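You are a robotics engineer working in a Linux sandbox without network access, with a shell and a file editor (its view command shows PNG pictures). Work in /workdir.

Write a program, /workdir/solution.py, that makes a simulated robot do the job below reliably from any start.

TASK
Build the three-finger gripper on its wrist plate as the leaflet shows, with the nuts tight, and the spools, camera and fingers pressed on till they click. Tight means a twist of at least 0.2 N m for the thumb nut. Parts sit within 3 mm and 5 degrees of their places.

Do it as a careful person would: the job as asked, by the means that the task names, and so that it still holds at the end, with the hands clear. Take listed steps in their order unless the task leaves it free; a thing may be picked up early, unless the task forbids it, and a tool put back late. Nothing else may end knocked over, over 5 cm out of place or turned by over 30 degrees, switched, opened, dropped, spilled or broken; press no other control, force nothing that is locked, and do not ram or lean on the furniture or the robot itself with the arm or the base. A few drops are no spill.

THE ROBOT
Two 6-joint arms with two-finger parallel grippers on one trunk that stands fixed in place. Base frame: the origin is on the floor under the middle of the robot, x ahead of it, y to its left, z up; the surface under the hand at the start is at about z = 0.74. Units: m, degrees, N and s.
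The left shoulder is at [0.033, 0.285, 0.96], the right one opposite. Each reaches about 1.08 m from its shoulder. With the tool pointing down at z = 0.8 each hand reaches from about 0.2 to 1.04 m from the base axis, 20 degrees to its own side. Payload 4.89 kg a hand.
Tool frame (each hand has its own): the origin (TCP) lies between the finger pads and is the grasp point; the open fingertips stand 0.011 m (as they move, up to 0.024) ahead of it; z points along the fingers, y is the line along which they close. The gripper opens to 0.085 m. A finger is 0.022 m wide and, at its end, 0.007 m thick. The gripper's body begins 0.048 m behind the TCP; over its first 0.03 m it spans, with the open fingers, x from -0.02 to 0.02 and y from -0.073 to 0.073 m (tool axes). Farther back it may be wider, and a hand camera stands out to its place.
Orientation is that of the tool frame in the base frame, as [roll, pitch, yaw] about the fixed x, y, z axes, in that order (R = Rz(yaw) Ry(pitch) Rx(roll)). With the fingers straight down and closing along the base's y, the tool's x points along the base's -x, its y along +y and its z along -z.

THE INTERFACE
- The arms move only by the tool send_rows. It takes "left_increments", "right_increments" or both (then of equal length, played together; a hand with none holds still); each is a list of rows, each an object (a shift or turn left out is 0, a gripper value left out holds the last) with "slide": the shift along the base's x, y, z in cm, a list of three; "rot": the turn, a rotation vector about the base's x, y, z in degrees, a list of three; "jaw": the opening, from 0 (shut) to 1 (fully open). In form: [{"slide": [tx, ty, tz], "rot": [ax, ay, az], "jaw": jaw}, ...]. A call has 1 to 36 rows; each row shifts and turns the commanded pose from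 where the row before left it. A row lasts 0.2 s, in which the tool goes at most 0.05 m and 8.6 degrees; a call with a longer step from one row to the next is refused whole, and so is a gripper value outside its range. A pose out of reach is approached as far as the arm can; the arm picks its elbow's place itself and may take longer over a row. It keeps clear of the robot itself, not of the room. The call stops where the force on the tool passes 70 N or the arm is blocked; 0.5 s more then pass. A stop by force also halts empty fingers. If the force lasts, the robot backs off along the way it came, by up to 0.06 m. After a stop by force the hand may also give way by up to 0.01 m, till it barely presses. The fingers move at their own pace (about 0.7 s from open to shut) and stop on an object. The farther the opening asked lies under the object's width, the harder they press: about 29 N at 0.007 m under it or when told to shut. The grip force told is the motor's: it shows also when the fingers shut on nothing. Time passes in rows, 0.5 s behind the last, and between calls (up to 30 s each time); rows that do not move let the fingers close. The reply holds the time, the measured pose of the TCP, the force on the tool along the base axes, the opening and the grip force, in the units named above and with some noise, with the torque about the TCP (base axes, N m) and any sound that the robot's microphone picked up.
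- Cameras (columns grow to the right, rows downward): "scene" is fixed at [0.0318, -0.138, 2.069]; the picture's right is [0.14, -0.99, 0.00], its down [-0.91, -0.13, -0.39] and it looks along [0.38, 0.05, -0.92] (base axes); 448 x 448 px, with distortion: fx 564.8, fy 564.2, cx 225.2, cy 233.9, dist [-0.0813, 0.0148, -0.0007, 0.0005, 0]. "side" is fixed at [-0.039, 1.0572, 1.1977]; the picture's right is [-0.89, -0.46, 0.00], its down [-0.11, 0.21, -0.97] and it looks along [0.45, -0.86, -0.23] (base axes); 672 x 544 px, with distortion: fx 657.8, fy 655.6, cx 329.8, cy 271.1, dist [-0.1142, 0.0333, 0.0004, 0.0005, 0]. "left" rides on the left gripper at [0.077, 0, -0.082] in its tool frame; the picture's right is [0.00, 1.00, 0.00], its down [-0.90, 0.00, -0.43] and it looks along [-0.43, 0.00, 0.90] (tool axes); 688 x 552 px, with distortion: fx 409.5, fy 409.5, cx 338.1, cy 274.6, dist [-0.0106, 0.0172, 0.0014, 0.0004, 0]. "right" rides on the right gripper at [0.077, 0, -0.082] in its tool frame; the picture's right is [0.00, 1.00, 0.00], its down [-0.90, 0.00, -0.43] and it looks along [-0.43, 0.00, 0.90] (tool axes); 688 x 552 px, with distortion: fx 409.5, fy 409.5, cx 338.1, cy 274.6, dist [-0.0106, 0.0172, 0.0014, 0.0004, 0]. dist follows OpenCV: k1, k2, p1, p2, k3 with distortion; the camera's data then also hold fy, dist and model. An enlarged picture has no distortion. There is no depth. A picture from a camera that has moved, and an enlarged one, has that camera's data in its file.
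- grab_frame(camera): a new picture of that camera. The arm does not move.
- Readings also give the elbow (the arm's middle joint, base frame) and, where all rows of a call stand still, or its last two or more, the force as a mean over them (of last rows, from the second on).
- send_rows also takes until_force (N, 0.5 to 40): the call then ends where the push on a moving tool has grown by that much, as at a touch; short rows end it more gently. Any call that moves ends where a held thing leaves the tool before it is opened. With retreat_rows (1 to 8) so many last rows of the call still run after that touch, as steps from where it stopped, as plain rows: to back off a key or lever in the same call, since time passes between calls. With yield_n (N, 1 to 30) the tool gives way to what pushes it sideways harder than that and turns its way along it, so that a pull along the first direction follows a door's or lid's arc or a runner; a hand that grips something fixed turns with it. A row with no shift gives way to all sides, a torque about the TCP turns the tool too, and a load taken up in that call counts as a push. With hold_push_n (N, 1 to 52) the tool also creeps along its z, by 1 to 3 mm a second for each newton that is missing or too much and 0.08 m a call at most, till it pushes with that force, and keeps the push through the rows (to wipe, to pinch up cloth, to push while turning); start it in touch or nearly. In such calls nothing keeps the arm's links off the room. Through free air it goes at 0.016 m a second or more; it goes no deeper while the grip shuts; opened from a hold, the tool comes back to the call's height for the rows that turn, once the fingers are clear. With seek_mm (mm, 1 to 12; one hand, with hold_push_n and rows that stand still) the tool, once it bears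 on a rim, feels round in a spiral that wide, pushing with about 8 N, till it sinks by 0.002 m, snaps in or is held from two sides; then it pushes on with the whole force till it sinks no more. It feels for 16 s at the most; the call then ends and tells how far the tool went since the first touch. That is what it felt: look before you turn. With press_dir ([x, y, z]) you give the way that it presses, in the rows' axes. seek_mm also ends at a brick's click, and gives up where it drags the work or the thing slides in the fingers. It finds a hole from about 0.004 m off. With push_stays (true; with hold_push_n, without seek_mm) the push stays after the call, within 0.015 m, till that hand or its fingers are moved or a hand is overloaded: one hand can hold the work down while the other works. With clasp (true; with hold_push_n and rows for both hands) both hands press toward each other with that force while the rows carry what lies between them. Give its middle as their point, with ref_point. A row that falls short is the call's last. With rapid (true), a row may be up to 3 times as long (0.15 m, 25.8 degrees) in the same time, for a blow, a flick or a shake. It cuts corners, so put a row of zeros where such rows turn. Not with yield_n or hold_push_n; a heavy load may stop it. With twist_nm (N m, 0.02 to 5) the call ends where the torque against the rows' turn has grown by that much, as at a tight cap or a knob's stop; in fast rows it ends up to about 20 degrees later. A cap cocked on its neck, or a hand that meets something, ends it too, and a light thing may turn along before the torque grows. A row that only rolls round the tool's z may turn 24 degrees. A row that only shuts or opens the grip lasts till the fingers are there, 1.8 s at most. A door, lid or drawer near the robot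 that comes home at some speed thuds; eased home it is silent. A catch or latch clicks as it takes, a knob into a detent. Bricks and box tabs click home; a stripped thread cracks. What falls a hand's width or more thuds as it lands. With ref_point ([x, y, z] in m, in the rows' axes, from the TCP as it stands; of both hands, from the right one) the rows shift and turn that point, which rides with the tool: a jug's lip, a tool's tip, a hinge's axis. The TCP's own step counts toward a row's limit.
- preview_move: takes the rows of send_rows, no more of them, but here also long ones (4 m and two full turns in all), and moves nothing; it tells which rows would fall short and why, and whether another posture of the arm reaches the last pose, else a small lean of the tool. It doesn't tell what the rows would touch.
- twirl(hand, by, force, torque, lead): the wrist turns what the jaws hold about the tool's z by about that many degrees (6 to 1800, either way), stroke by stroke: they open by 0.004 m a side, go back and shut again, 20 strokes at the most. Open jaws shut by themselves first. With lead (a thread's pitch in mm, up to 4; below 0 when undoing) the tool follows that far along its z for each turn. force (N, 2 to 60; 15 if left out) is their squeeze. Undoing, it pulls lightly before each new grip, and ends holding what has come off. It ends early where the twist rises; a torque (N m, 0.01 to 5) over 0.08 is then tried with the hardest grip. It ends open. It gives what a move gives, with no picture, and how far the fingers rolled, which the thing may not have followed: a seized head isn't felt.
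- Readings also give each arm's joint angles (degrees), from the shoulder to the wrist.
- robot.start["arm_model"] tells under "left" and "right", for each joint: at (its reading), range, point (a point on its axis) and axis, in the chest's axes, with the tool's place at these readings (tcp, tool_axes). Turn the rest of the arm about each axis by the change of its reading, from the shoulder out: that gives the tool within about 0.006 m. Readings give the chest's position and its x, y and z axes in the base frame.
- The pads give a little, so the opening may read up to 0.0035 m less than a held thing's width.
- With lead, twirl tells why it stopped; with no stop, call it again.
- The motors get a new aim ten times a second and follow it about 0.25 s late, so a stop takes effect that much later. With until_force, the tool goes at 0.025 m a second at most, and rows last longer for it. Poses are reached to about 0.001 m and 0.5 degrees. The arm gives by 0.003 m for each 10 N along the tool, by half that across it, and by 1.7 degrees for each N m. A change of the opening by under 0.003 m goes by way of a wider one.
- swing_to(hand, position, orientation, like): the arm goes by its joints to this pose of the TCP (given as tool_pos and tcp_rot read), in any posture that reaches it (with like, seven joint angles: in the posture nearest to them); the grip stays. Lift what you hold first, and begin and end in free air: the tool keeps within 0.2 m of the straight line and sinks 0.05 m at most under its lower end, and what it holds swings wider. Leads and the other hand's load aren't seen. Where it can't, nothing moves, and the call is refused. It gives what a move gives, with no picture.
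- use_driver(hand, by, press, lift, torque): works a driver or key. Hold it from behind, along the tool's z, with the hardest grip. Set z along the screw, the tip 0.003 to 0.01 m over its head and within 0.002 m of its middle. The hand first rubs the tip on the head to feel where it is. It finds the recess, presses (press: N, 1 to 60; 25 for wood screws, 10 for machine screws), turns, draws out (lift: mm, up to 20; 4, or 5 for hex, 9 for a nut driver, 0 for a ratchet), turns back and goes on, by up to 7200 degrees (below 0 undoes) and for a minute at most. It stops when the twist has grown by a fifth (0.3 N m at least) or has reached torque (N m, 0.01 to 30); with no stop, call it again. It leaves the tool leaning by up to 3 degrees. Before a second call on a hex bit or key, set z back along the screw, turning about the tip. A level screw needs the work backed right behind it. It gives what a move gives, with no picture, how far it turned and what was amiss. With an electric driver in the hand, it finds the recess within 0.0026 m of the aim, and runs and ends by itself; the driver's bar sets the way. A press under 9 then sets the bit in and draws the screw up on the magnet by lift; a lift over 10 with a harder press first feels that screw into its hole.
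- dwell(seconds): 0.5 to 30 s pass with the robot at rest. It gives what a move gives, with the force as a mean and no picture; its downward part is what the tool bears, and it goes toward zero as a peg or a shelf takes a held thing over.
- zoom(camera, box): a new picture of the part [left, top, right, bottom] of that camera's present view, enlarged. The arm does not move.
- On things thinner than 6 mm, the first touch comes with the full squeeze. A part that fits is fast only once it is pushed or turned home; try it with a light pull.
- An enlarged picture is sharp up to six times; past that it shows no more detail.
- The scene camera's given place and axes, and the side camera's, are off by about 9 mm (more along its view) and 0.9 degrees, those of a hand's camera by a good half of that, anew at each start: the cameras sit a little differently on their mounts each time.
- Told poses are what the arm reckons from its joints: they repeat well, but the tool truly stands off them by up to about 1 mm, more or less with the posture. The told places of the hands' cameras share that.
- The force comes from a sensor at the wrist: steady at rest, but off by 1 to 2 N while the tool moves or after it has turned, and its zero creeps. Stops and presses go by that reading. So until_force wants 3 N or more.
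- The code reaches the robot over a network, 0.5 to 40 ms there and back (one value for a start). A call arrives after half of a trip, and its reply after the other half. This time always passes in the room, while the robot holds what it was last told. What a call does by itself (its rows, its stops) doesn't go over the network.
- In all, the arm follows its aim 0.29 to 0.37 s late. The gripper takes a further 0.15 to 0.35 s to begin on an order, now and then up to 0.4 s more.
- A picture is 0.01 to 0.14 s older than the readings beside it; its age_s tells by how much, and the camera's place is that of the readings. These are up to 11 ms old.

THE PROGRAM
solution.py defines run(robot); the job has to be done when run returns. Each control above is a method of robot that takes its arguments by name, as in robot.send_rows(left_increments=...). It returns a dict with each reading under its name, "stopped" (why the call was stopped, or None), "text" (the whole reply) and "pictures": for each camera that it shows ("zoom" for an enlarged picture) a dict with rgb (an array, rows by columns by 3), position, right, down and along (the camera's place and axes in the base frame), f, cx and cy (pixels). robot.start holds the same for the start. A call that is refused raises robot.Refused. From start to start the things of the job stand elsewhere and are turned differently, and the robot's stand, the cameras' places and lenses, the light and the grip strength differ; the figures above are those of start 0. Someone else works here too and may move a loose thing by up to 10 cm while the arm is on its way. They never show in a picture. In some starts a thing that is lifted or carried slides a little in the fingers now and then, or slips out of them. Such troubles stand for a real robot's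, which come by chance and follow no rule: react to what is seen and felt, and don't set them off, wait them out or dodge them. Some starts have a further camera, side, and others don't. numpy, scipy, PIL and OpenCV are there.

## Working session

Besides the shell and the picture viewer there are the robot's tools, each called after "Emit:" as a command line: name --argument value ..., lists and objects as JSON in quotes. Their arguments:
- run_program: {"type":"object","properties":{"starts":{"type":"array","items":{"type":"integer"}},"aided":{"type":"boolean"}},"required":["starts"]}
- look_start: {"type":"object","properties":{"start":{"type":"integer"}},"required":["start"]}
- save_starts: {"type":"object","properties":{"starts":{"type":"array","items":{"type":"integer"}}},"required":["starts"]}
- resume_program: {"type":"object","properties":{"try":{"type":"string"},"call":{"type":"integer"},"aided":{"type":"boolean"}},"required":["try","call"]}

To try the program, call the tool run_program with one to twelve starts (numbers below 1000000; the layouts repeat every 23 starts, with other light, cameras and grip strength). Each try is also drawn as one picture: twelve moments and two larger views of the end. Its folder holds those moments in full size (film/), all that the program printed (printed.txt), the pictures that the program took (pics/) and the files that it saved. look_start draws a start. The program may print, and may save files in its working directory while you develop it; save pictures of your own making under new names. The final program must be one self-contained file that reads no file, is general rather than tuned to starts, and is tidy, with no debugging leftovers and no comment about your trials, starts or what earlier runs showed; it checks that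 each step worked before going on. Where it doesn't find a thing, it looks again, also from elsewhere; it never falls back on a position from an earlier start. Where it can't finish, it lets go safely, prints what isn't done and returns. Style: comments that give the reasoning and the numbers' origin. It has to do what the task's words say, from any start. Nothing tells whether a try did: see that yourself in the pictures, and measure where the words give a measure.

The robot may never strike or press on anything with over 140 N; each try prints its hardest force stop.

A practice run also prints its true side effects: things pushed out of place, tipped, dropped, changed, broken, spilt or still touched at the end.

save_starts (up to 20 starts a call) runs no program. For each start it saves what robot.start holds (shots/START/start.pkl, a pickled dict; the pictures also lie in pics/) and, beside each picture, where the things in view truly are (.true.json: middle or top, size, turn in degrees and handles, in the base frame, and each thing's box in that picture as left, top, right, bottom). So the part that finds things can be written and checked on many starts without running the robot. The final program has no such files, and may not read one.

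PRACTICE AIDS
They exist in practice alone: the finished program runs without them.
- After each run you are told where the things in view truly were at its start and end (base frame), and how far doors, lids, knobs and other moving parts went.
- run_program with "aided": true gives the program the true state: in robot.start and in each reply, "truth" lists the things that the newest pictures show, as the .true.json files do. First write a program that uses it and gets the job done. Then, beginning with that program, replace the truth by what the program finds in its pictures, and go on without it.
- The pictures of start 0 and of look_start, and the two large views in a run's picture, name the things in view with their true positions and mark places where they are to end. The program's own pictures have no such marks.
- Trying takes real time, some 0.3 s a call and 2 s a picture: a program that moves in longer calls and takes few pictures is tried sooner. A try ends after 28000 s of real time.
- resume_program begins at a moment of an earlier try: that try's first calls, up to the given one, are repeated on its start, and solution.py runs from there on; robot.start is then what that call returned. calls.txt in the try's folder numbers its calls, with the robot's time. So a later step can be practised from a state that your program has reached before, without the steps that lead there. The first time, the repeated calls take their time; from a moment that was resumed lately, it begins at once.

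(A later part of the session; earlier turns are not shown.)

View /workdir/tmp/m.png

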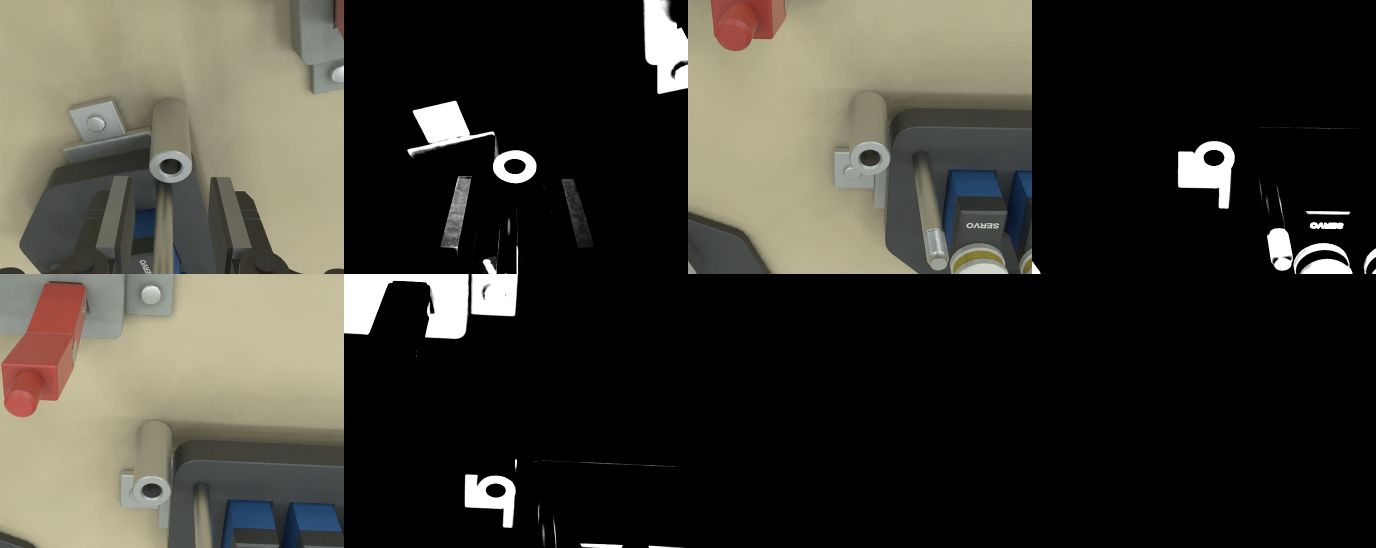

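```bash
cd /workdir && wc -l src/*.py && cat src/h_job.py
```

```text
   36 src/a_head.py
  210 src/b_geom.py
  208 src/c_parts.py
  162 src/d_match.py
  177 src/e_find.py
  157 src/f_arm.py
  274 src/g_bench.py
  673 src/h_job.py
 1897 total


# ------------------------------------------------------------------------------------------------
# The job
# ------------------------------------------------------------------------------------------------

TIGHT = 0.2                 # N m, as the task asks
PITCH = 1.25                # of the M8 studs
THREAD = 8.0                # a nut that is put on meets the thread this far above its seat
CLEARANCE = 13.0            # over things on the way: it covers the arm's lag and errors of sight
STEEPEST = 62               # tilted farther than this, the wrist comes too near the table
ANYWHERE = (0, -0.35, 0.35)     # grips at the middle of a part's waist and near both its ends
# Wide pictures of these places, counted from the wrist plate, cover the table within reach.
SURVEY = [(130, 300), (-130, 300), (130, 0), (130, -330), (-130, -330), (-130, 0)]


def way_out(tool):
    """The most nearly upward direction in which the pads slide past what is between them."""
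    way = UP - tool[2, 1] * tool[:3, 1]
    return way / length(way)


def widest(tool, width, things):
    """How wide the jaws may open round a part without touching its neighbours."""
    return width + max((11, 8, 5), key=lambda extra: hand_room(tool, width + extra, things, 1.8))


class Job:
    """One arm works at a time, while the other waits at its rest."""

    def __init__(self, robot):
        self.robot, self.bench = robot, Bench()
        self.right, self.left = Arm(robot, "right"), Arm(robot, "left")
        self.arm = self.left
        self.held = None            # the part between the fingers, in the tool's frame
        self.fast = False           # whether the part of the present step has been made fast
        self.taken_from = np.zeros(3)
        self.last_seen = None       # where to begin looking for a part that has gone missing
        self.tried = []             # the tool's poses at the present step's grips so far
        self.stumped = 0            # how often in the present step there was no part to be had
        self.misses = dict.fromkeys(KINDS.values(), 0)      # searches in vain

    # Moving ---------------------------------------------------------------------------------------

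    def use(self, arm):
        if arm is not self.arm:
            self.travel(self.arm.rest)
        self.arm = arm

    def reaches(self, arm, pose):
        """Whether the arm gets there and stays clear of the one that waits."""
        other = self.left if arm is self.right else self.right
        hand = carry(pose, [(0, 0, 0), (0, 0, -242)])[:, :2]
        return (arm.posture(pose)[0] > 4 and length(hand - other.base[:2]).min() > 400
                and length(hand - other.rest[:2, 3]).min() > 280)

    def clear_height(self, pose, opening):
        """The least height, from the pose upward, at which arm and load have room to travel."""
        things, held, least = self.bench.obstacles() + [LOOSE_LAYER], self.held, CLEARANCE - 1
        while pose[2, 3] < TABLE + 410 and (
                self.arm.room(pose, opening, things, CLEARANCE) < least
                or held and gap([(held.kind.shape, pose @ held.pose)], things, CLEARANCE) < least):
            pose = shift(z=8) @ pose
        return pose[2, 3]

    def travel(self, goal, opening=None, exactly=True):
        """Goes up, across and down to the goal, no higher than it takes to clear everything."""
        arm = self.arm
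        way = [arm.pose] + arm.sweep(arm.pose, goal)
        heights = ndimage.maximum_filter1d(
            [self.clear_height(pose, max(arm.opening, opening or 0)) for pose in way], 3)
        heights = np.minimum(np.maximum.accumulate(heights),
                             np.maximum.accumulate(heights[::-1])[::-1])
        way = [raised(pose, z) for pose, z in zip(way, heights)]
        # The arm lags by a third of a second; a still row keeps it from cutting the corners.
        stops = [arm.pose, way[0]] + way + [way[-1], goal]
        arm.follow([row for a, b in zip(stops, stops[1:]) for row in line(a, b, 49)], opening)
        if exactly and not near(arm.pose, goal, 3, 2):
            arm.move(goal)
            if not near(arm.pose, goal, 3, 2):
                raise Setback("the arm fell short")

    def over(self, point, height, yaw):
        """Goes above a point with open jaws, or as near to that as the arm reaches."""
        arm, point = self.arm, np.array([point[0], point[1], TABLE + height])
        inward = (arm.base + [480, -150 * arm.side, 0] - point) * [1, 1, 0]
        for share in np.linspace(0, 1, 40):
            goal = pointing_down(point + share * inward, yaw)
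            if self.reaches(arm, goal):
                goal = raised(goal, self.clear_height(goal, FULL_OPENING))
                if self.reaches(arm, goal):
                    break
        self.travel(goal, FULL_OPENING, exactly=False)

    # Looking --------------------------------------------------------------------------------------

    def find_fixtures(self, ahead):
        """Looks for the fixtures with the scene camera, or else from the right hand, high over
        the middle of the table and so far ahead of its rest."""
        if ahead is None:
            rows, columns = self.robot.start["pictures"]["scene"]["rgb"].shape[:2]
            reply = self.robot.zoom(camera="scene", box=[0, 0, columns, rows])
            self.bench.overview(Picture(reply["pictures"]["zoom"]))
        else:
            arm = self.right
            arm.follow(arm.sweep(arm.pose, shift(ahead, 240, 100) @ arm.rest))
            picture = arm.picture(arm.pose[:3, 3], np.inf)
            arm.follow(arm.sweep(arm.pose, arm.rest))
            self.bench.overview(picture)

    def calibrate(self, swing):
        """Finds how the hand's camera sits on its mount from three views of the wrist plate and one
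        of the robot's own finger pads. Returns the plate's pose as this arm reckons it."""
        arm, bench, views = self.arm, self.bench, []
        for yaw, height in ((0, 250), (-60, 190), (60, 190)):
            centre = carry(bench.plate, (0, 10, 45))
            self.over(centre, height, arm.bearing(centre) + yaw + swing)
            views.append(arm.picture(centre, 220 if views else 300))
            if not yaw:
                arm.wood = table_colour(views[0])
                tones = Tones(views[0], arm.wood)
                bench.move_plate(tones.compare(CLAMPED_WRIST, bench.plate, "dark", 70)[1])
        arm.open_to(35)
        pads = arm.picture(carry(arm.pose, (5, 0, 5)), 90)
        jaws, pads.jaws = pads.jaws, []

        def sights(numbers):
            """Six numbers for the mount, six for the plate, three for each view's own error."""
            mount, plate = nudged(np.eye(4), numbers), nudged(bench.plate, numbers[6:])
            things = [(view, WRIST, shift(*error) @ plate)
                      for view, error in zip(views, numbers[12:].reshape(3, 3))]
            return [(picture, shape, picture.pose @ inverse(picture.told @ mount) @ pose, ())
                    for picture, shape, pose in things + [(pads, PAD, jaw) for _, jaw in jaws]]

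        def support(numbers, count):
            return min(Outline(*sight).support() for sight in sights(numbers)[:count])

        spread = [4, 4, 8, 0.5, 0.5, 0.5, 10, 10, 1, 0.05, 0.05, 5] + [0.25] * 9
        # The mount errs most along the view, so the fit is begun from three depths.
        rough = max((adjust(lambda numbers: sights(numbers)[:3], spread, 25, (6, 4, 2, 1, 0.5),
                            depth * np.eye(21)[2]) for depth in (-14, 0, 14)),
                    key=lambda numbers: support(numbers, 3))
        numbers = adjust(sights, spread, 3, numbers=rough)
        note("calibrated", arm.name, numbers[:12], support(numbers, 5))
        if support(numbers, 5) < 0.62:
            raise Setback("the wrist plate does not show clearly")
        arm.mount = nudged(np.eye(4), numbers)
        return nudged(bench.plate, numbers[6:])

    def prepare(self):
        """Finds the fixtures, calibrates both hands' cameras and surveys the table."""
        bench, survey, place = self.bench, [], None
        for arm in (self.left, self.right):
            arm.follow(arm.sweep(arm.pose, arm.rest))
        first_that_works(self.find_fixtures, (None, 0, 120, -80))
        for arm, spots in ((self.left, SURVEY[:2]), (self.right, SURVEY[2:])):
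            self.use(arm)
            plate = first_that_works(self.calibrate, (0, 25, -25))
            # Both arms are made to agree on where the plate is.
            place = np.r_[plate[:2, 3], TABLE] if place is None else place
            arm.error = place - plate[:3, 3]
            note("error", arm.error)
            bench.move_plate(shift(*arm.error) @ plate)
            for spot in spots:
                self.over(place + [*spot, 0], 300, 0)
                survey.append((arm.picture(place + [*spot, 0], 520), arm.wood))
        bench.refine([picture for picture, _ in survey])
        for picture, wood in survey:
            bench.notice(picture, wood)
            show(picture, [part.body for part in bench.loose])
        bench.map_clutter(survey)
        self.last_seen = place
        note("found", len(bench.loose), "clutter", [(c.middle - place)[:2].round() for c, _ in bench.clutter])

    def views(self, point, height, width, swing=0):
        """Slanting pictures of a place from three sides, by the arm on whose side it is."""
        self.use(self.left if point[1] > 120 else self.right)
        for yaw in self.arm.bearing(point) + swing + np.array([0, -100, 100]):
            self.over(point - carry(turn(z=yaw), (80, 0, 0)), point[2] - TABLE + height, yaw)
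            yield self.arm.picture(point, width)

    def examine(self, kind, point, swing):
        """Looks closely at a place, and notes the part of that kind if one lies there."""
        known = self.bench.known()
        views = [Tones(picture, self.arm.wood, known, kind.side_tone)
                 for picture in self.views(point, 140, 3.2 * kind.shape.radius + 95, swing)]
        score, part = identify(views, kind, point, known, self.bench.fixtures())
        # Where both ends look alike: a part that topples lies with its top the way that it went.
        went = part.middle - self.taken_from
        if kind.reversible and part.pose[:3, 2] @ (went + length(went) * UP + UP) < 0:
            part.turn_over()
        note("  examined", kind.name, point, score, part.middle, lean(part.pose))
        show_all(views, [(*part.body, known)], examine=(kind.name, point, self.arm.wood), known=known)
        if score > 1:
            self.bench.add(part)

    def suspects(self, kind, place, swing):
        """The unexplained patches of a kind's colour round a place: in how many of three views
        each one shows, and where it is."""
        bench, patches = self.bench, []
        for picture in self.views(place, 260, 480, swing):
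            bench.notice(picture, self.arm.wood,
                         lambda part: part.kind is kind or bench.surplus(part.kind) > 0)
            tones = Tones(picture, self.arm.wood, bench.known(), kind.side_tone)
            show(picture, [], search=(kind.name, place, self.arm.wood), known=bench.obstacles())
            spots = tones.spots(kind.side_tone, 12, kind.glimpse)
            patches.append([spot for spot, radius, _ in spots
                            if radius < 1.7 * kind.shape.radius and bench.within(spot)])
        return ranked((sum(any(length(spot - other) < kind.shape.radius for other in others)
                           for others in patches), spot) for spots in patches for spot in spots)

    def search(self, kind):
        """Looks for a missing part: where it was last, then all over the table. After a search in
        vain it looks from other sides, and also follows up what shows in one view only."""
        bench, examined, swing = self.bench, [], (0, 45, -45)[self.misses[kind] % 3]
        places = sorted((bench.plate[:3, 3] + [*spot, 0] for spot in SURVEY + [(0, 0)]),
                        key=lambda place: length(place - self.last_seen))
        for place in [np.r_[self.last_seen[:2], TABLE]] + places:
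            for count, spot in self.suspects(kind, place, swing):
                likely = count > 1 or self.misses[kind] or length((spot - self.last_seen)[:2]) < 120
                if likely and all(length(spot - old) > kind.shape.radius + 8 for old in examined):
                    examined.append(spot)
                    self.examine(kind, spot, swing)
                    if bench.surplus(kind) >= 0:
                        self.misses[kind] = 0
                        return
        self.misses[kind] += 1

    def gauge(self, picture):
        """Measures how the held part sits between the fingers. Returns whether it shows there."""
        held, tool = self.held, self.arm.pose
        pads = carry(inverse(held.pose), (0, 0, 15))
        spin = 0 if held.kind.round else 1

        def sights(numbers):
            return [(picture, held.kind.shape, tool @ nudged(held.pose, numbers, pads), ())]

        def support(numbers):
            return Outline(*sights(numbers)[0]).support()

        # A part that was taken at a slant, as it lay, is less sure to sit as planned.
        slant = lean(held.pose @ DOWN) > 20
        spread = [0.8, 0.5, 0.8, 0.8, 1, 1] if slant else [0.7, 0.5, 0.4, 0.3, 0.4, spin]
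        firm = adjust(sights, spread, 3)
        slid = max((adjust(sights, [4, 0.5, 4, 0.3, 10, spin], 9, (4, 2.5, 1.5, 0.8, 0.5),
                           swing * np.eye(6)[4]) for swing in (0, -18, 18)),
                   key=lambda numbers: support(numbers) - abs(numbers[4]) / 300)
        # One picture tells depth poorly, so a slide is believed only where it shows plainly.
        plain = support(slid) > support(firm) + 0.03 and length(slid[:3]) + abs(slid[4]) / 3 > 2.2
        note("  in hand", firm, slid, np.array([support(firm), support(slid)]), "SLID" * int(plain))
        numbers = slid if plain else firm
        if support(numbers) < 0.45:
            return False
        held.pose = nudged(held.pose, numbers, pads)
        return True

    def sight(self, kind, seat):
        """The part of that kind that sits on the seat or short of it, if one shows there. Unless
        the view from where the hand is shows it seated, it is looked at from three sides."""
        shape, cover = kind.shape, self.bench.assembly()
        middle, width = carry(seat, shape.middle), 2.2 * shape.radius + 70

        def found(pictures, sideways, tilt):
            spread = [sideways, sideways, 4, tilt, tilt, 0 if kind.round else 1]
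            pose, support = max((fit(pictures, shape, shift(z=height) @ seat, spread, 0, cover,
                                     reaches=(2.5, 1.5, 0.8, 0.5)) for height in (0, 4, 8, 12)),
< truncated lines 277-391 >
...= self.last_seen = part.middle
        self.tried.append(tool)
        opening = widest(tool, width, bench.obstacles(part))
        top = max(carry(part.pose, kind.shape.corners)[:, 2].max(), TABLE + SERVO.height - 3)
        tips = min(carry(pose, PAD.corners)[:, 2].min() for _, pose in jaw_bodies(tool, width))
        out = way_out(tool)
        back = shift(*out * (top + CLEARANCE - tips) / out[2])
        self.travel(back @ tool, opening)

        # It may have been moved meanwhile, so it is looked at once more.
        picture = arm.picture(part.middle, 2.2 * kind.shape.radius + 110)
        bench.notice(picture, arm.wood, lambda other: other.kind is kind and not part.standing)
        same = [other for other in bench.supply(kind) if other.is_at(part.pose, 6, 8)]
        if not same:
            show(picture, [other.body for other in bench.loose])
            raise Setback("it is not where it was seen")
        bench.loose.remove(same[0])
        pose = same[0].pose
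        if same[0] is part:         # it was not found anew: it lies, or it has been knocked
            pose, support = fit([picture], kind.shape, pose, [1.5, 1.5, 0, 0, 0, 2], 0,
                                bench.obstacles(), reaches=(2.5, 1.5, 0.8, 0.5))
            note("  stray support", support)
            if support < 0.4 or (part.standing and len(self.tried) == 1):
                raise Setback("it is not where it was seen")
        note("  at hover: off", (pose - part.pose)[:3, 3], "open", opening - width, "UNSEEN" * (same[0] is part))
        show(picture, [(kind.shape, pose)])
        tool = pose @ grip
        if hand_room(tool, opening, bench.obstacles(), 0) < -1:
            bench.add(Part(kind, pose))
            raise Setback("something has come into the fingers' way")
        try:
            arm.move(shift(*-8 * out) @ back @ tool)
            touched = arm.move(tool, 5, until_force=6)
            if not near(arm.pose, tool, 1.5 if touched else 3, 2):
                raise Setback("the fingers did not get down beside it")
            arm.open_to(width - 8)          # 7 mm under its width gives the full squeeze
            if abs(arm.opening - width) > 2.5:
                raise Setback("the fingers did not close on it")
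        except Setback:
            arm.open_to(opening)
            arm.move(back @ tool)
            raise
        self.held = Part(kind, inverse(arm.pose) @ pose)
        # A part that has fallen may be wedged in.
        if lift and not part.standing and arm.move(back @ arm.pose, 5, until_force=12):
            self.let_go()
            raise Setback("it is stuck")

    def let_go(self):
        """Opens the jaws and draws them off the part."""
        arm, part = self.arm, Part(self.held.kind, self.arm.pose @ self.held.pose)
        self.held, self.last_seen = None, part.middle
        if arm.asked < arm.opening - 2:
            arm.open_to(widest(arm.pose, arm.opening, self.bench.obstacles()))
        out = way_out(arm.pose)
        tips = carry(arm.pose, [(x, 0, tip_ahead(arm.opening)) for x in (-11, 11)])
        way = max(carry(part.pose, part.kind.shape.corners) @ out) - min(tips @ out) + CLEARANCE
        arm.move(shift(*way * out) @ arm.pose, 20)

    def put_down(self):
        """Puts the held part on a free spot of the table."""
        arm, kind, shape = self.arm, self.held.kind, self.held.kind.shape
        for _ in range(4):
            pose = self.plan_rest()
            note("  put down at", pose[:3, 3], "lean", lean(pose), "tilt", lean(pose @ inverse(self.held.pose) @ DOWN))
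            tool = pose @ inverse(self.held.pose)
            self.tried += 5 * [tool]
            self.travel(shift(z=55) @ tool)
            picture = arm.picture(carry(pose, shape.middle) + 25 * UP, 2.2 * shape.radius + 150)
            self.gauge(picture)
            show(picture, [(shape, arm.pose @ self.held.pose)])
            picture.jaws.append((shape, arm.pose @ self.held.pose))
            self.bench.notice(picture, arm.wood)
            tool, things = pose @ inverse(self.held.pose), self.bench.obstacles()
            if min(gap([(shape, pose)], things), hand_room(tool, arm.opening + 5, things, 3)) >= 2:
                arm.move(shift(z=50) @ tool)
                arm.lower([(42, 5), (18, 1)], 4)
                note("  down", (arm.pose - tool)[:3, 3], turn_between(tool, arm.pose))
                if arm.pose[2, 3] < tool[2, 3] + 8:
                    self.let_go()
                    return self.bench.add(Part(kind, grounded(shape, pose)))
        raise Setback("it could not be put down")

    # Fitting --------------------------------------------------------------------------------------

    def clicked(self):
        """Whether a catch has snapped, and has not popped open again."""
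        return self.arm.heard.rfind("snap") > self.arm.heard.rfind("pop")

    def press(self, seat):
        """Lowers the held part into its seat. Returns whether it went as far as it should, which
        for a nut is to the start of the thread."""
        arm, kind, home = self.arm, self.held.kind, seat @ inverse(self.held.pose)
        forced = kind.joint in ("catch", "friction")

        def height():
            return arm.pose[2, 3] - home[2, 3] - THREAD * (kind.joint == "thread")

        arm.heard, unloaded = "", arm.lift
        arm.lower([(8, 1), (kind.sinks - 13, 5), (14, 1)], 7 if forced else 4)
        note("  touch", (arm.pose - home)[:3, 3], turn_between(home, arm.pose))
        if height() > 2 and not self.clicked():
            arm.follow([arm.pose] * 3, hold_push_n=10, seek_mm=3, press_dir=[0, 0, -1])
            note("  seek", (arm.pose - home)[:3, 3], turn_between(home, arm.pose))
        if forced and not self.clicked():
            # No harder than this: from about 20 N on, the part would slide up between the pads.
            arm.lower([(height() + 7, 0.7)], 13)
            note("  push", (arm.pose - home)[:3, 3], turn_between(home, arm.pose))
        if kind.joint != "catch" or height() >= 2 or self.clicked():
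            return height() < 2 or self.clicked()
        # It is home, but no click was heard: a light pull tells whether it has caught.
        arm.move(shift(z=3) @ home, 1)
        note("  pull", unloaded - arm.lift)
        caught = self.clicked() or unloaded - arm.lift > 5
        if kind.reversible and not caught:
            self.held.turn_over()
            raise Setback("it does not catch this way up")
        return caught

    def tighten(self, seat):
        """Runs the held nut down its thread. Returns whether it is tight."""
        arm, grip = self.arm, self.held.kind.grips[0][0]
        # The hand has to turn about the stud itself, also where the nut has slid between the pads.
        nut = shift(*seat[:2, 3], (arm.pose @ self.held.pose)[2, 3]) @ turn(z=heading(arm.pose))
        if not near(arm.pose, nut @ grip, 1.6, 1.5):
            arm.open_to(arm.opening + 8)
            arm.move(nut @ grip, 2)
        self.held.pose = inverse(grip)
        # The nut has six and a half turns to go, and a call makes about three.
        asked, twist = 1.5 * TIGHT, 0.0
        for _ in range(7):
            why = arm.call("twirl", hand=arm.name, by=1800, lead=PITCH, torque=asked)
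            arm.asked = arm.opening
            note("  twirl", (arm.pose - nut @ grip)[:3, 3])
            if "rose to the torque" in why:
                twist = asked
            elif slipped := re.search(r"about ([\d.]+) N m", why):     # a weak grip slips first
                twist = max(twist, float(slipped[1]))
            if twist >= 1.25 * TIGHT:
                break
        return twist > TIGHT

    def line_up(self, step, spin):
        """Brings the held part to just above its seat, and returns the seat as it is seen."""
        arm, bench, held = self.arm, self.bench, self.held
        shape, (_, host, target) = held.kind.shape, STEPS[step]
        home = bench.seat(step) @ spin @ inverse(held.pose)
        self.tried.append(home)
        self.travel(shift(z=held.kind.sinks + CLEARANCE) @ home)
        # One picture shows both the part and what takes it, so the camera's errors cancel.
        low = carry(arm.pose @ held.pose, (0, 0, min(shape.height, 60) / 2 - 8))
        picture = arm.picture(low, 360 if shape is PALM else 2.2 * min(shape.radius, 40) + 70)
        if not self.gauge(picture):
            show(picture, [(shape, arm.pose @ held.pose)])
            raise Setback("it does not sit between the fingers as it should")
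        carrier, known = (WRIST, bench.plate) if host is None else bench.fitted[host].body
        cover = [body for body in bench.assembly() if body[1] is not known]
        cover.append((shape, arm.pose @ held.pose))
        seen, support = fit([picture], carrier, known, [0.7, 0.7, 0, 0, 0, 0.3], 0, cover)
        note("  host", (seen - known)[:3, 3], support)
        show(picture, [cover[-1], (carrier, seen, cover)])
        seat = (seen if support > 0.5 else known) @ target @ spin
        home = seat @ inverse(held.pose)
        if arm.room(home, arm.opening + 3, bench.obstacles(), 1) < 0:
            raise Setback("it has slid too far between the fingers")
        arm.move(shift(z=held.kind.sinks + 3) @ home)
        return seat

    def insert(self, step, spin, begun):
        """Fits the held part and lets go of it; `begun` if it is part of the way in already."""
        for attempt in range(3):
            seat = self.bench.seat(step) if begun and not attempt else self.line_up(step, spin)
            if self.press(seat):
                self.fast = self.held.kind.joint != "thread" or self.tighten(seat)
                self.let_go()
                return
        raise Setback("it does not go into its place")

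    def best_plan(self, parts, planner):
        """The arm, the part and the rest of the planner's best plan, or None. Changing arms takes
        time, so the present one is preferred."""
        options = [(-np.inf,)]
        for arm, part in itertools.product((self.right, self.left), parts):
            merit, *plan = planner(arm, part, self.bench.obstacles(part))
            options.append((merit + 3 * (arm is self.arm), arm, part, *plan))
        return ranked(options)[0][1:] or None

    def in_the_way(self, parts):
        """The loose parts without which the fingers would get at one of these."""
        bare = self.bench.obstacles(*self.bench.loose)
        plan = self.best_plan(parts,
                              lambda arm, part, _: self.plan_shift(arm, part, bare, ANYWHERE))
        if not plan:
            return []
        arm, part, grip, width, _ = plan
        return [other for other in self.bench.loose
                if other is not part and arm.room(part.pose @ grip, width + 5, [other.body], 3) < 3]

    def choose(self, parts, seat):
        """Picks an arm, a part and a plan. One that has fallen may lie in the way, so it comes
        first."""
        anyhow = functools.partial(self.plan_shift, along=ANYWHERE)
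        for choice in ([part for part in parts if not part.standing], parts):
            unsteady = [part for part in choice if part.kind.top_heavy]
            plan = (self.best_plan(choice, functools.partial(self.plan_fit, seat=seat))
                    or self.best_plan(unsteady, functools.partial(anyhow, seat=seat))
                    or self.best_plan(choice, self.plan_shift)
                    or self.best_plan(choice, anyhow)
                    or self.best_plan(self.in_the_way(choice), anyhow))
            if plan:
                return plan
        # They may have been seen wrongly, so they are looked for afresh.
        self.bench.loose = [part for part in self.bench.loose if part not in parts]
        self.stumped += 1
        raise Setback("the fingers cannot get at it" if parts else "it is nowhere to be seen")

    def advance(self, kind, step):
        """Fits a part of that kind or, where none can be fitted as it lies, puts one ready."""
        bench, seat = self.bench, self.bench.seat(step)
        if bench.surplus(kind) < 0 and not (self.misses[kind] and bench.supply(kind)):
            self.search(kind)
        arm, part, grip, width, spin = self.choose(bench.supply(kind), seat)
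        note(kind.name, arm.name, part.pose[:3, 3], "merit", "width", width, "yaw", heading(part.pose @ grip), "tilt", lean(part.pose @ grip @ DOWN), "SHIFT" * (spin is None))
        begun = spin is not None and part.is_at(raised(seat, part.pose[2, 3]))
        self.use(arm)
        self.take(part, grip, width, lift=not begun)
        if spin is None:
            self.put_down()
        else:
            self.insert(step, spin, begun)

    def confirm(self, kind, step):
        """Looks at the seat if a part was last seen there. Returns whether the step is done."""
        bench, seat = self.bench, self.bench.seat(step)
        if not self.held and length((self.last_seen - seat[:3, 3])[:2]) < 25:
            part = self.sight(kind, seat)
            if part and self.fast and part.is_at(seat):
                bench.fitted[step] = Part(kind, seat)
            elif part:
                bench.add(part)
        return step in bench.fitted

    @contextlib.contextmanager
    def attempt(self, name):
        """Reports a setback, and goes on."""
        try:
            yield
        except Setback as why:
            print(f"{name}: {why}")
            note("  SETBACK", why, self.arm.pose[:3, 3])
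            if isinstance(why, Dropped) and self.held:
                with self.attempt(name):
                    self.let_go()

    def step(self, step):
        """Does one of the leaflet's steps, and sees that it is done."""
        kind = KINDS[STEPS[step][0]]
        self.fast, self.tried, self.stumped = kind.joint == "weight", [], 0
        for _ in range(20):
            if self.stumped == 3:
                break
            with self.attempt(kind.name):
                if self.held:
                    self.put_down()
                self.advance(kind, step)
            with self.attempt(kind.name):
                if self.confirm(kind, step):
                    return
        raise Setback(f"the {kind.name} could not be fitted")

    def build(self):
        for step in range(len(STEPS)):
            if step not in self.bench.fitted:
                self.step(step)

    def withdraw(self):
        """Puts down what is still held, and takes the hand clear of the work."""
        for _ in range(3):
            with self.attempt("withdrawing"):
                if self.held:
                    self.put_down()
                return self.travel(self.arm.rest)


def run(robot):
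    job = Job(robot)
    with job.attempt("Stopped"):
        job.prepare()
        job.build()
    if job.bench.plate is not None:
        job.withdraw()
    missing = [name for step, (name, _, _) in enumerate(STEPS) if step not in job.bench.fitted]
    print("Not fitted: " + ", ".join(missing) if missing else "The gripper is built.")
```

```bash
cd /workdir && sed -n 275,395p src/h_job.py
```

```text
        return found(list(self.views(middle, 110, width)), 1, 3)

    # Choosing grips -------------------------------------------------------------------------------

    def ease(self, arm, tool, width, things):
        """How good a pose is for gripping or letting go: room counts most, a straight wrist a
        little, and it is better not to repeat what has been tried."""
        if not (self.reaches(arm, tool) and self.reaches(arm, shift(z=80) @ tool)):
            return -np.inf
        room = arm.room(tool, width + 5, things, 5)
        if room < 1 or arm.room(tool, width, [TABLE_TOP], 1) < 1:
            return -np.inf
        twist = wrap(heading(tool) - arm.bearing(tool[:3, 3]))
        repeats = sum(near(tool, old, 12, 25) for old in self.tried)
        return (room + hand_room(tool, width + 11, things, 5)) / 2 - (twist / 100) ** 2 - repeats

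    def plan_fit(self, arm, part, things, seat):
        """The best way for this arm to take a part straight to its seat: its merit, the grip, its
        width, and by how much a round part is best turned on the way."""
        kind = part.kind
        takes, leaves = (np.array([self.ease(arm, pose @ grip, width, things)
                                   for grip, width in kind.grips]) for pose in (part.pose, seat))
        # The camera should see the part just before it is gripped.
        points = carry(part.pose, kind.shape.corners[::5])
        takes -= [6 * np.mean(~in_sight((part.pose @ grip @ HAND_CAMERA)[:3, 3] + 45 * UP, points,
                                        things)) for grip, _ in kind.grips]
        merits = np.minimum.outer(takes, leaves) + 0.3 * np.add.outer(takes, leaves)
        if not kind.round:
            merits[~np.eye(len(takes), dtype=bool)] = -np.inf
        (grip, width), (other, _) = (kind.grips[k] for k in divmod(merits.argmax(), len(takes)))
        return merits.max(), grip, width, other @ inverse(grip)

    def plan_shift(self, arm, part, things, along=(0,), seat=None):
        """The best way for this arm to take a part so as to stand it up elsewhere, or else to lay
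        it on its side. The hand tilts one way to take the part and the other way to leave it,
        which turns the part by a right angle. `along` lists where on the waist the pads may lie,
        in shares of its length from the middle. The result is like that of plan_fit, but ends
        with None unless the part goes to a seat."""
        kind, options = part.kind, [(-np.inf, None, None, None)]
        for (frame, width, waist), share, pitch in itertools.product(kind.pinches, along,
                                                                     range(-180, 180, 10)):
            grip = (frame @ shift(z=share * waist) @ turn(y=pitch)
                    @ shift(z=tip_ahead(width) - 9) @ DOWN)
            if lean(part.pose @ grip @ DOWN) > STEEPEST or not self.reaches(arm, part.pose @ grip):
                continue
            rests = [rest for rest in (kind.rests(grip) if seat is None else [seat])
                     if lean(rest @ grip @ DOWN) < STEEPEST]
            if not rests:
                continue
            # The pads are drawn back till they clear what is under them, at both ends of the way.
            for pose, under in 2 * [(part.pose, things + [TABLE_TOP]), (rests[0], [TABLE_TOP])]:
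                lack = 2.5 - hand_room(pose @ grip, width + 5, under, 2.5)
                grip = shift(*lack * pose[2, :3]) @ grip
            x, _, z = carry(inverse(grip) @ frame, np.outer(np.arange(waist) - waist / 2, UP)).T
            contact = np.sum((abs(x) < 10) & (z < tip_ahead(width) - 1.5))
            first, last = part.pose @ grip, rests[0] @ grip
            if contact < 5 or any(hand_room(shift(*way * way_out(last)) @ last, width + 6,
                                            [(kind.shape, rests[0])], 2) < 1.5 for way in (0, 25)):
                continue
            merit = (self.ease(arm, first, width, things) + min(contact, 14) / 2
                     - 12 * abs(first[2, 1]) - kind.awry(rests[0]) / 5
                     - sum((lean(tool @ DOWN) / 35) ** 2 for tool in (first, last)))
            if seat is not None:
                merit += self.ease(arm, last, width, things)
            options.append((merit, grip, width, None if seat is None else np.eye(4)))
        return ranked(options)[0]

    def plan_rest(self):
        """The best pose in which to put the held part down: on a free spot that the right arm,
        which always reaches the wrist plate, can take it from."""
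        arm, kind, grip = self.arm, self.held.kind, inverse(self.held.pose)
        things = self.bench.obstacles()
        rest = max(kind.rests(grip), key=lambda rest: (
            hand_room(rest @ grip, arm.opening, [TABLE_TOP], 0)
            - max(0, lean(rest @ grip @ DOWN) - STEEPEST - 5)))
        # Where the part has slid up between the pads, they reach the table before it.
        lack = -hand_room(rest @ grip, arm.opening, [TABLE_TOP], 0)
        rest = shift(*-carry(rest, kind.shape.middle)[:2], lack) @ rest
        # The table's edge is 280 mm from the plate, and a part might roll.
        spots = self.bench.plate[:3, 3] + block(range(-140, 141, 35), range(-385, 386, 35), [5])
        free = np.min([shape.distance(carry(inverse(pose), spots)) for shape, pose in things], 0)
        merits = (np.minimum(free - kind.shape.radius, 70) / 10
                  - length(spots - arm.pose[:3, 3]) / 150)
        spots = [(merit, spot) for merit, spot in ranked(zip(merits, spots))
                 if all(self.reaches(hand, pointing_down(spot + [0, 50, 0], 0))
                        for hand in (arm, self.right))]
        options = [(-np.inf, None)]
        for (merit, spot), yaw in itertools.product(spots[:12], range(0, 360, 30)):
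            pose = shift(*spot[:2]) @ turn(z=yaw) @ rest
            if gap([(kind.shape, pose)], things, 8) >= 8:
                merit += self.ease(arm, shift(z=2) @ pose @ grip, arm.opening + 8, things)
                if 45 < lean(pose) < 135:       # to stand it up, a hand must tilt toward its top
                    above = shift(*spot + 25 * UP) @ turn(z=azimuth(pose[:3, 2]))
                    merit += max(-8, self.ease(self.right, above @ turn(y=58) @ DOWN, 30, things))
                options.append((merit, pose))
        pose = ranked(options)[0][1]
        if pose is None:
            raise Setback("there is no room to put it down")
        return pose

    # Handling -------------------------------------------------------------------------------------

    def take(self, part, grip, width, lift):
        """Grips a part. With `lift`, one that has fallen is also gently drawn free."""
        arm, bench, kind = self.arm, self.bench, part.kind
        tool = part.pose @ grip
        self.taken_from = self.last_seen = part.middle
        self.tried.append(tool)
        opening = widest(tool, width, bench.obstacles(part))
        top = max(carry(part.pose, kind.shape.corners)[:, 2].max(), TABLE + SERVO.height - 3)
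        tips = min(carry(pose, PAD.corners)[:, 2].min() for _, pose in jaw_bodies(tool, width))
        out = way_out(tool)
        back = shift(*out * (top + CLEARANCE - tips) / out[2])
        self.travel(back @ tool, opening)

        # It may have been moved meanwhile, so it is looked at once more.
        picture = arm.picture(part.middle, 2.2 * kind.shape.radius + 110)
        bench.notice(picture, arm.wood, lambda other: other.kind is kind and not part.standing)
        same = [other for other in bench.supply(kind) if other.is_at(part.pose, 6, 8)]
        if not same:
            show(picture, [other.body for other in bench.loose])
```

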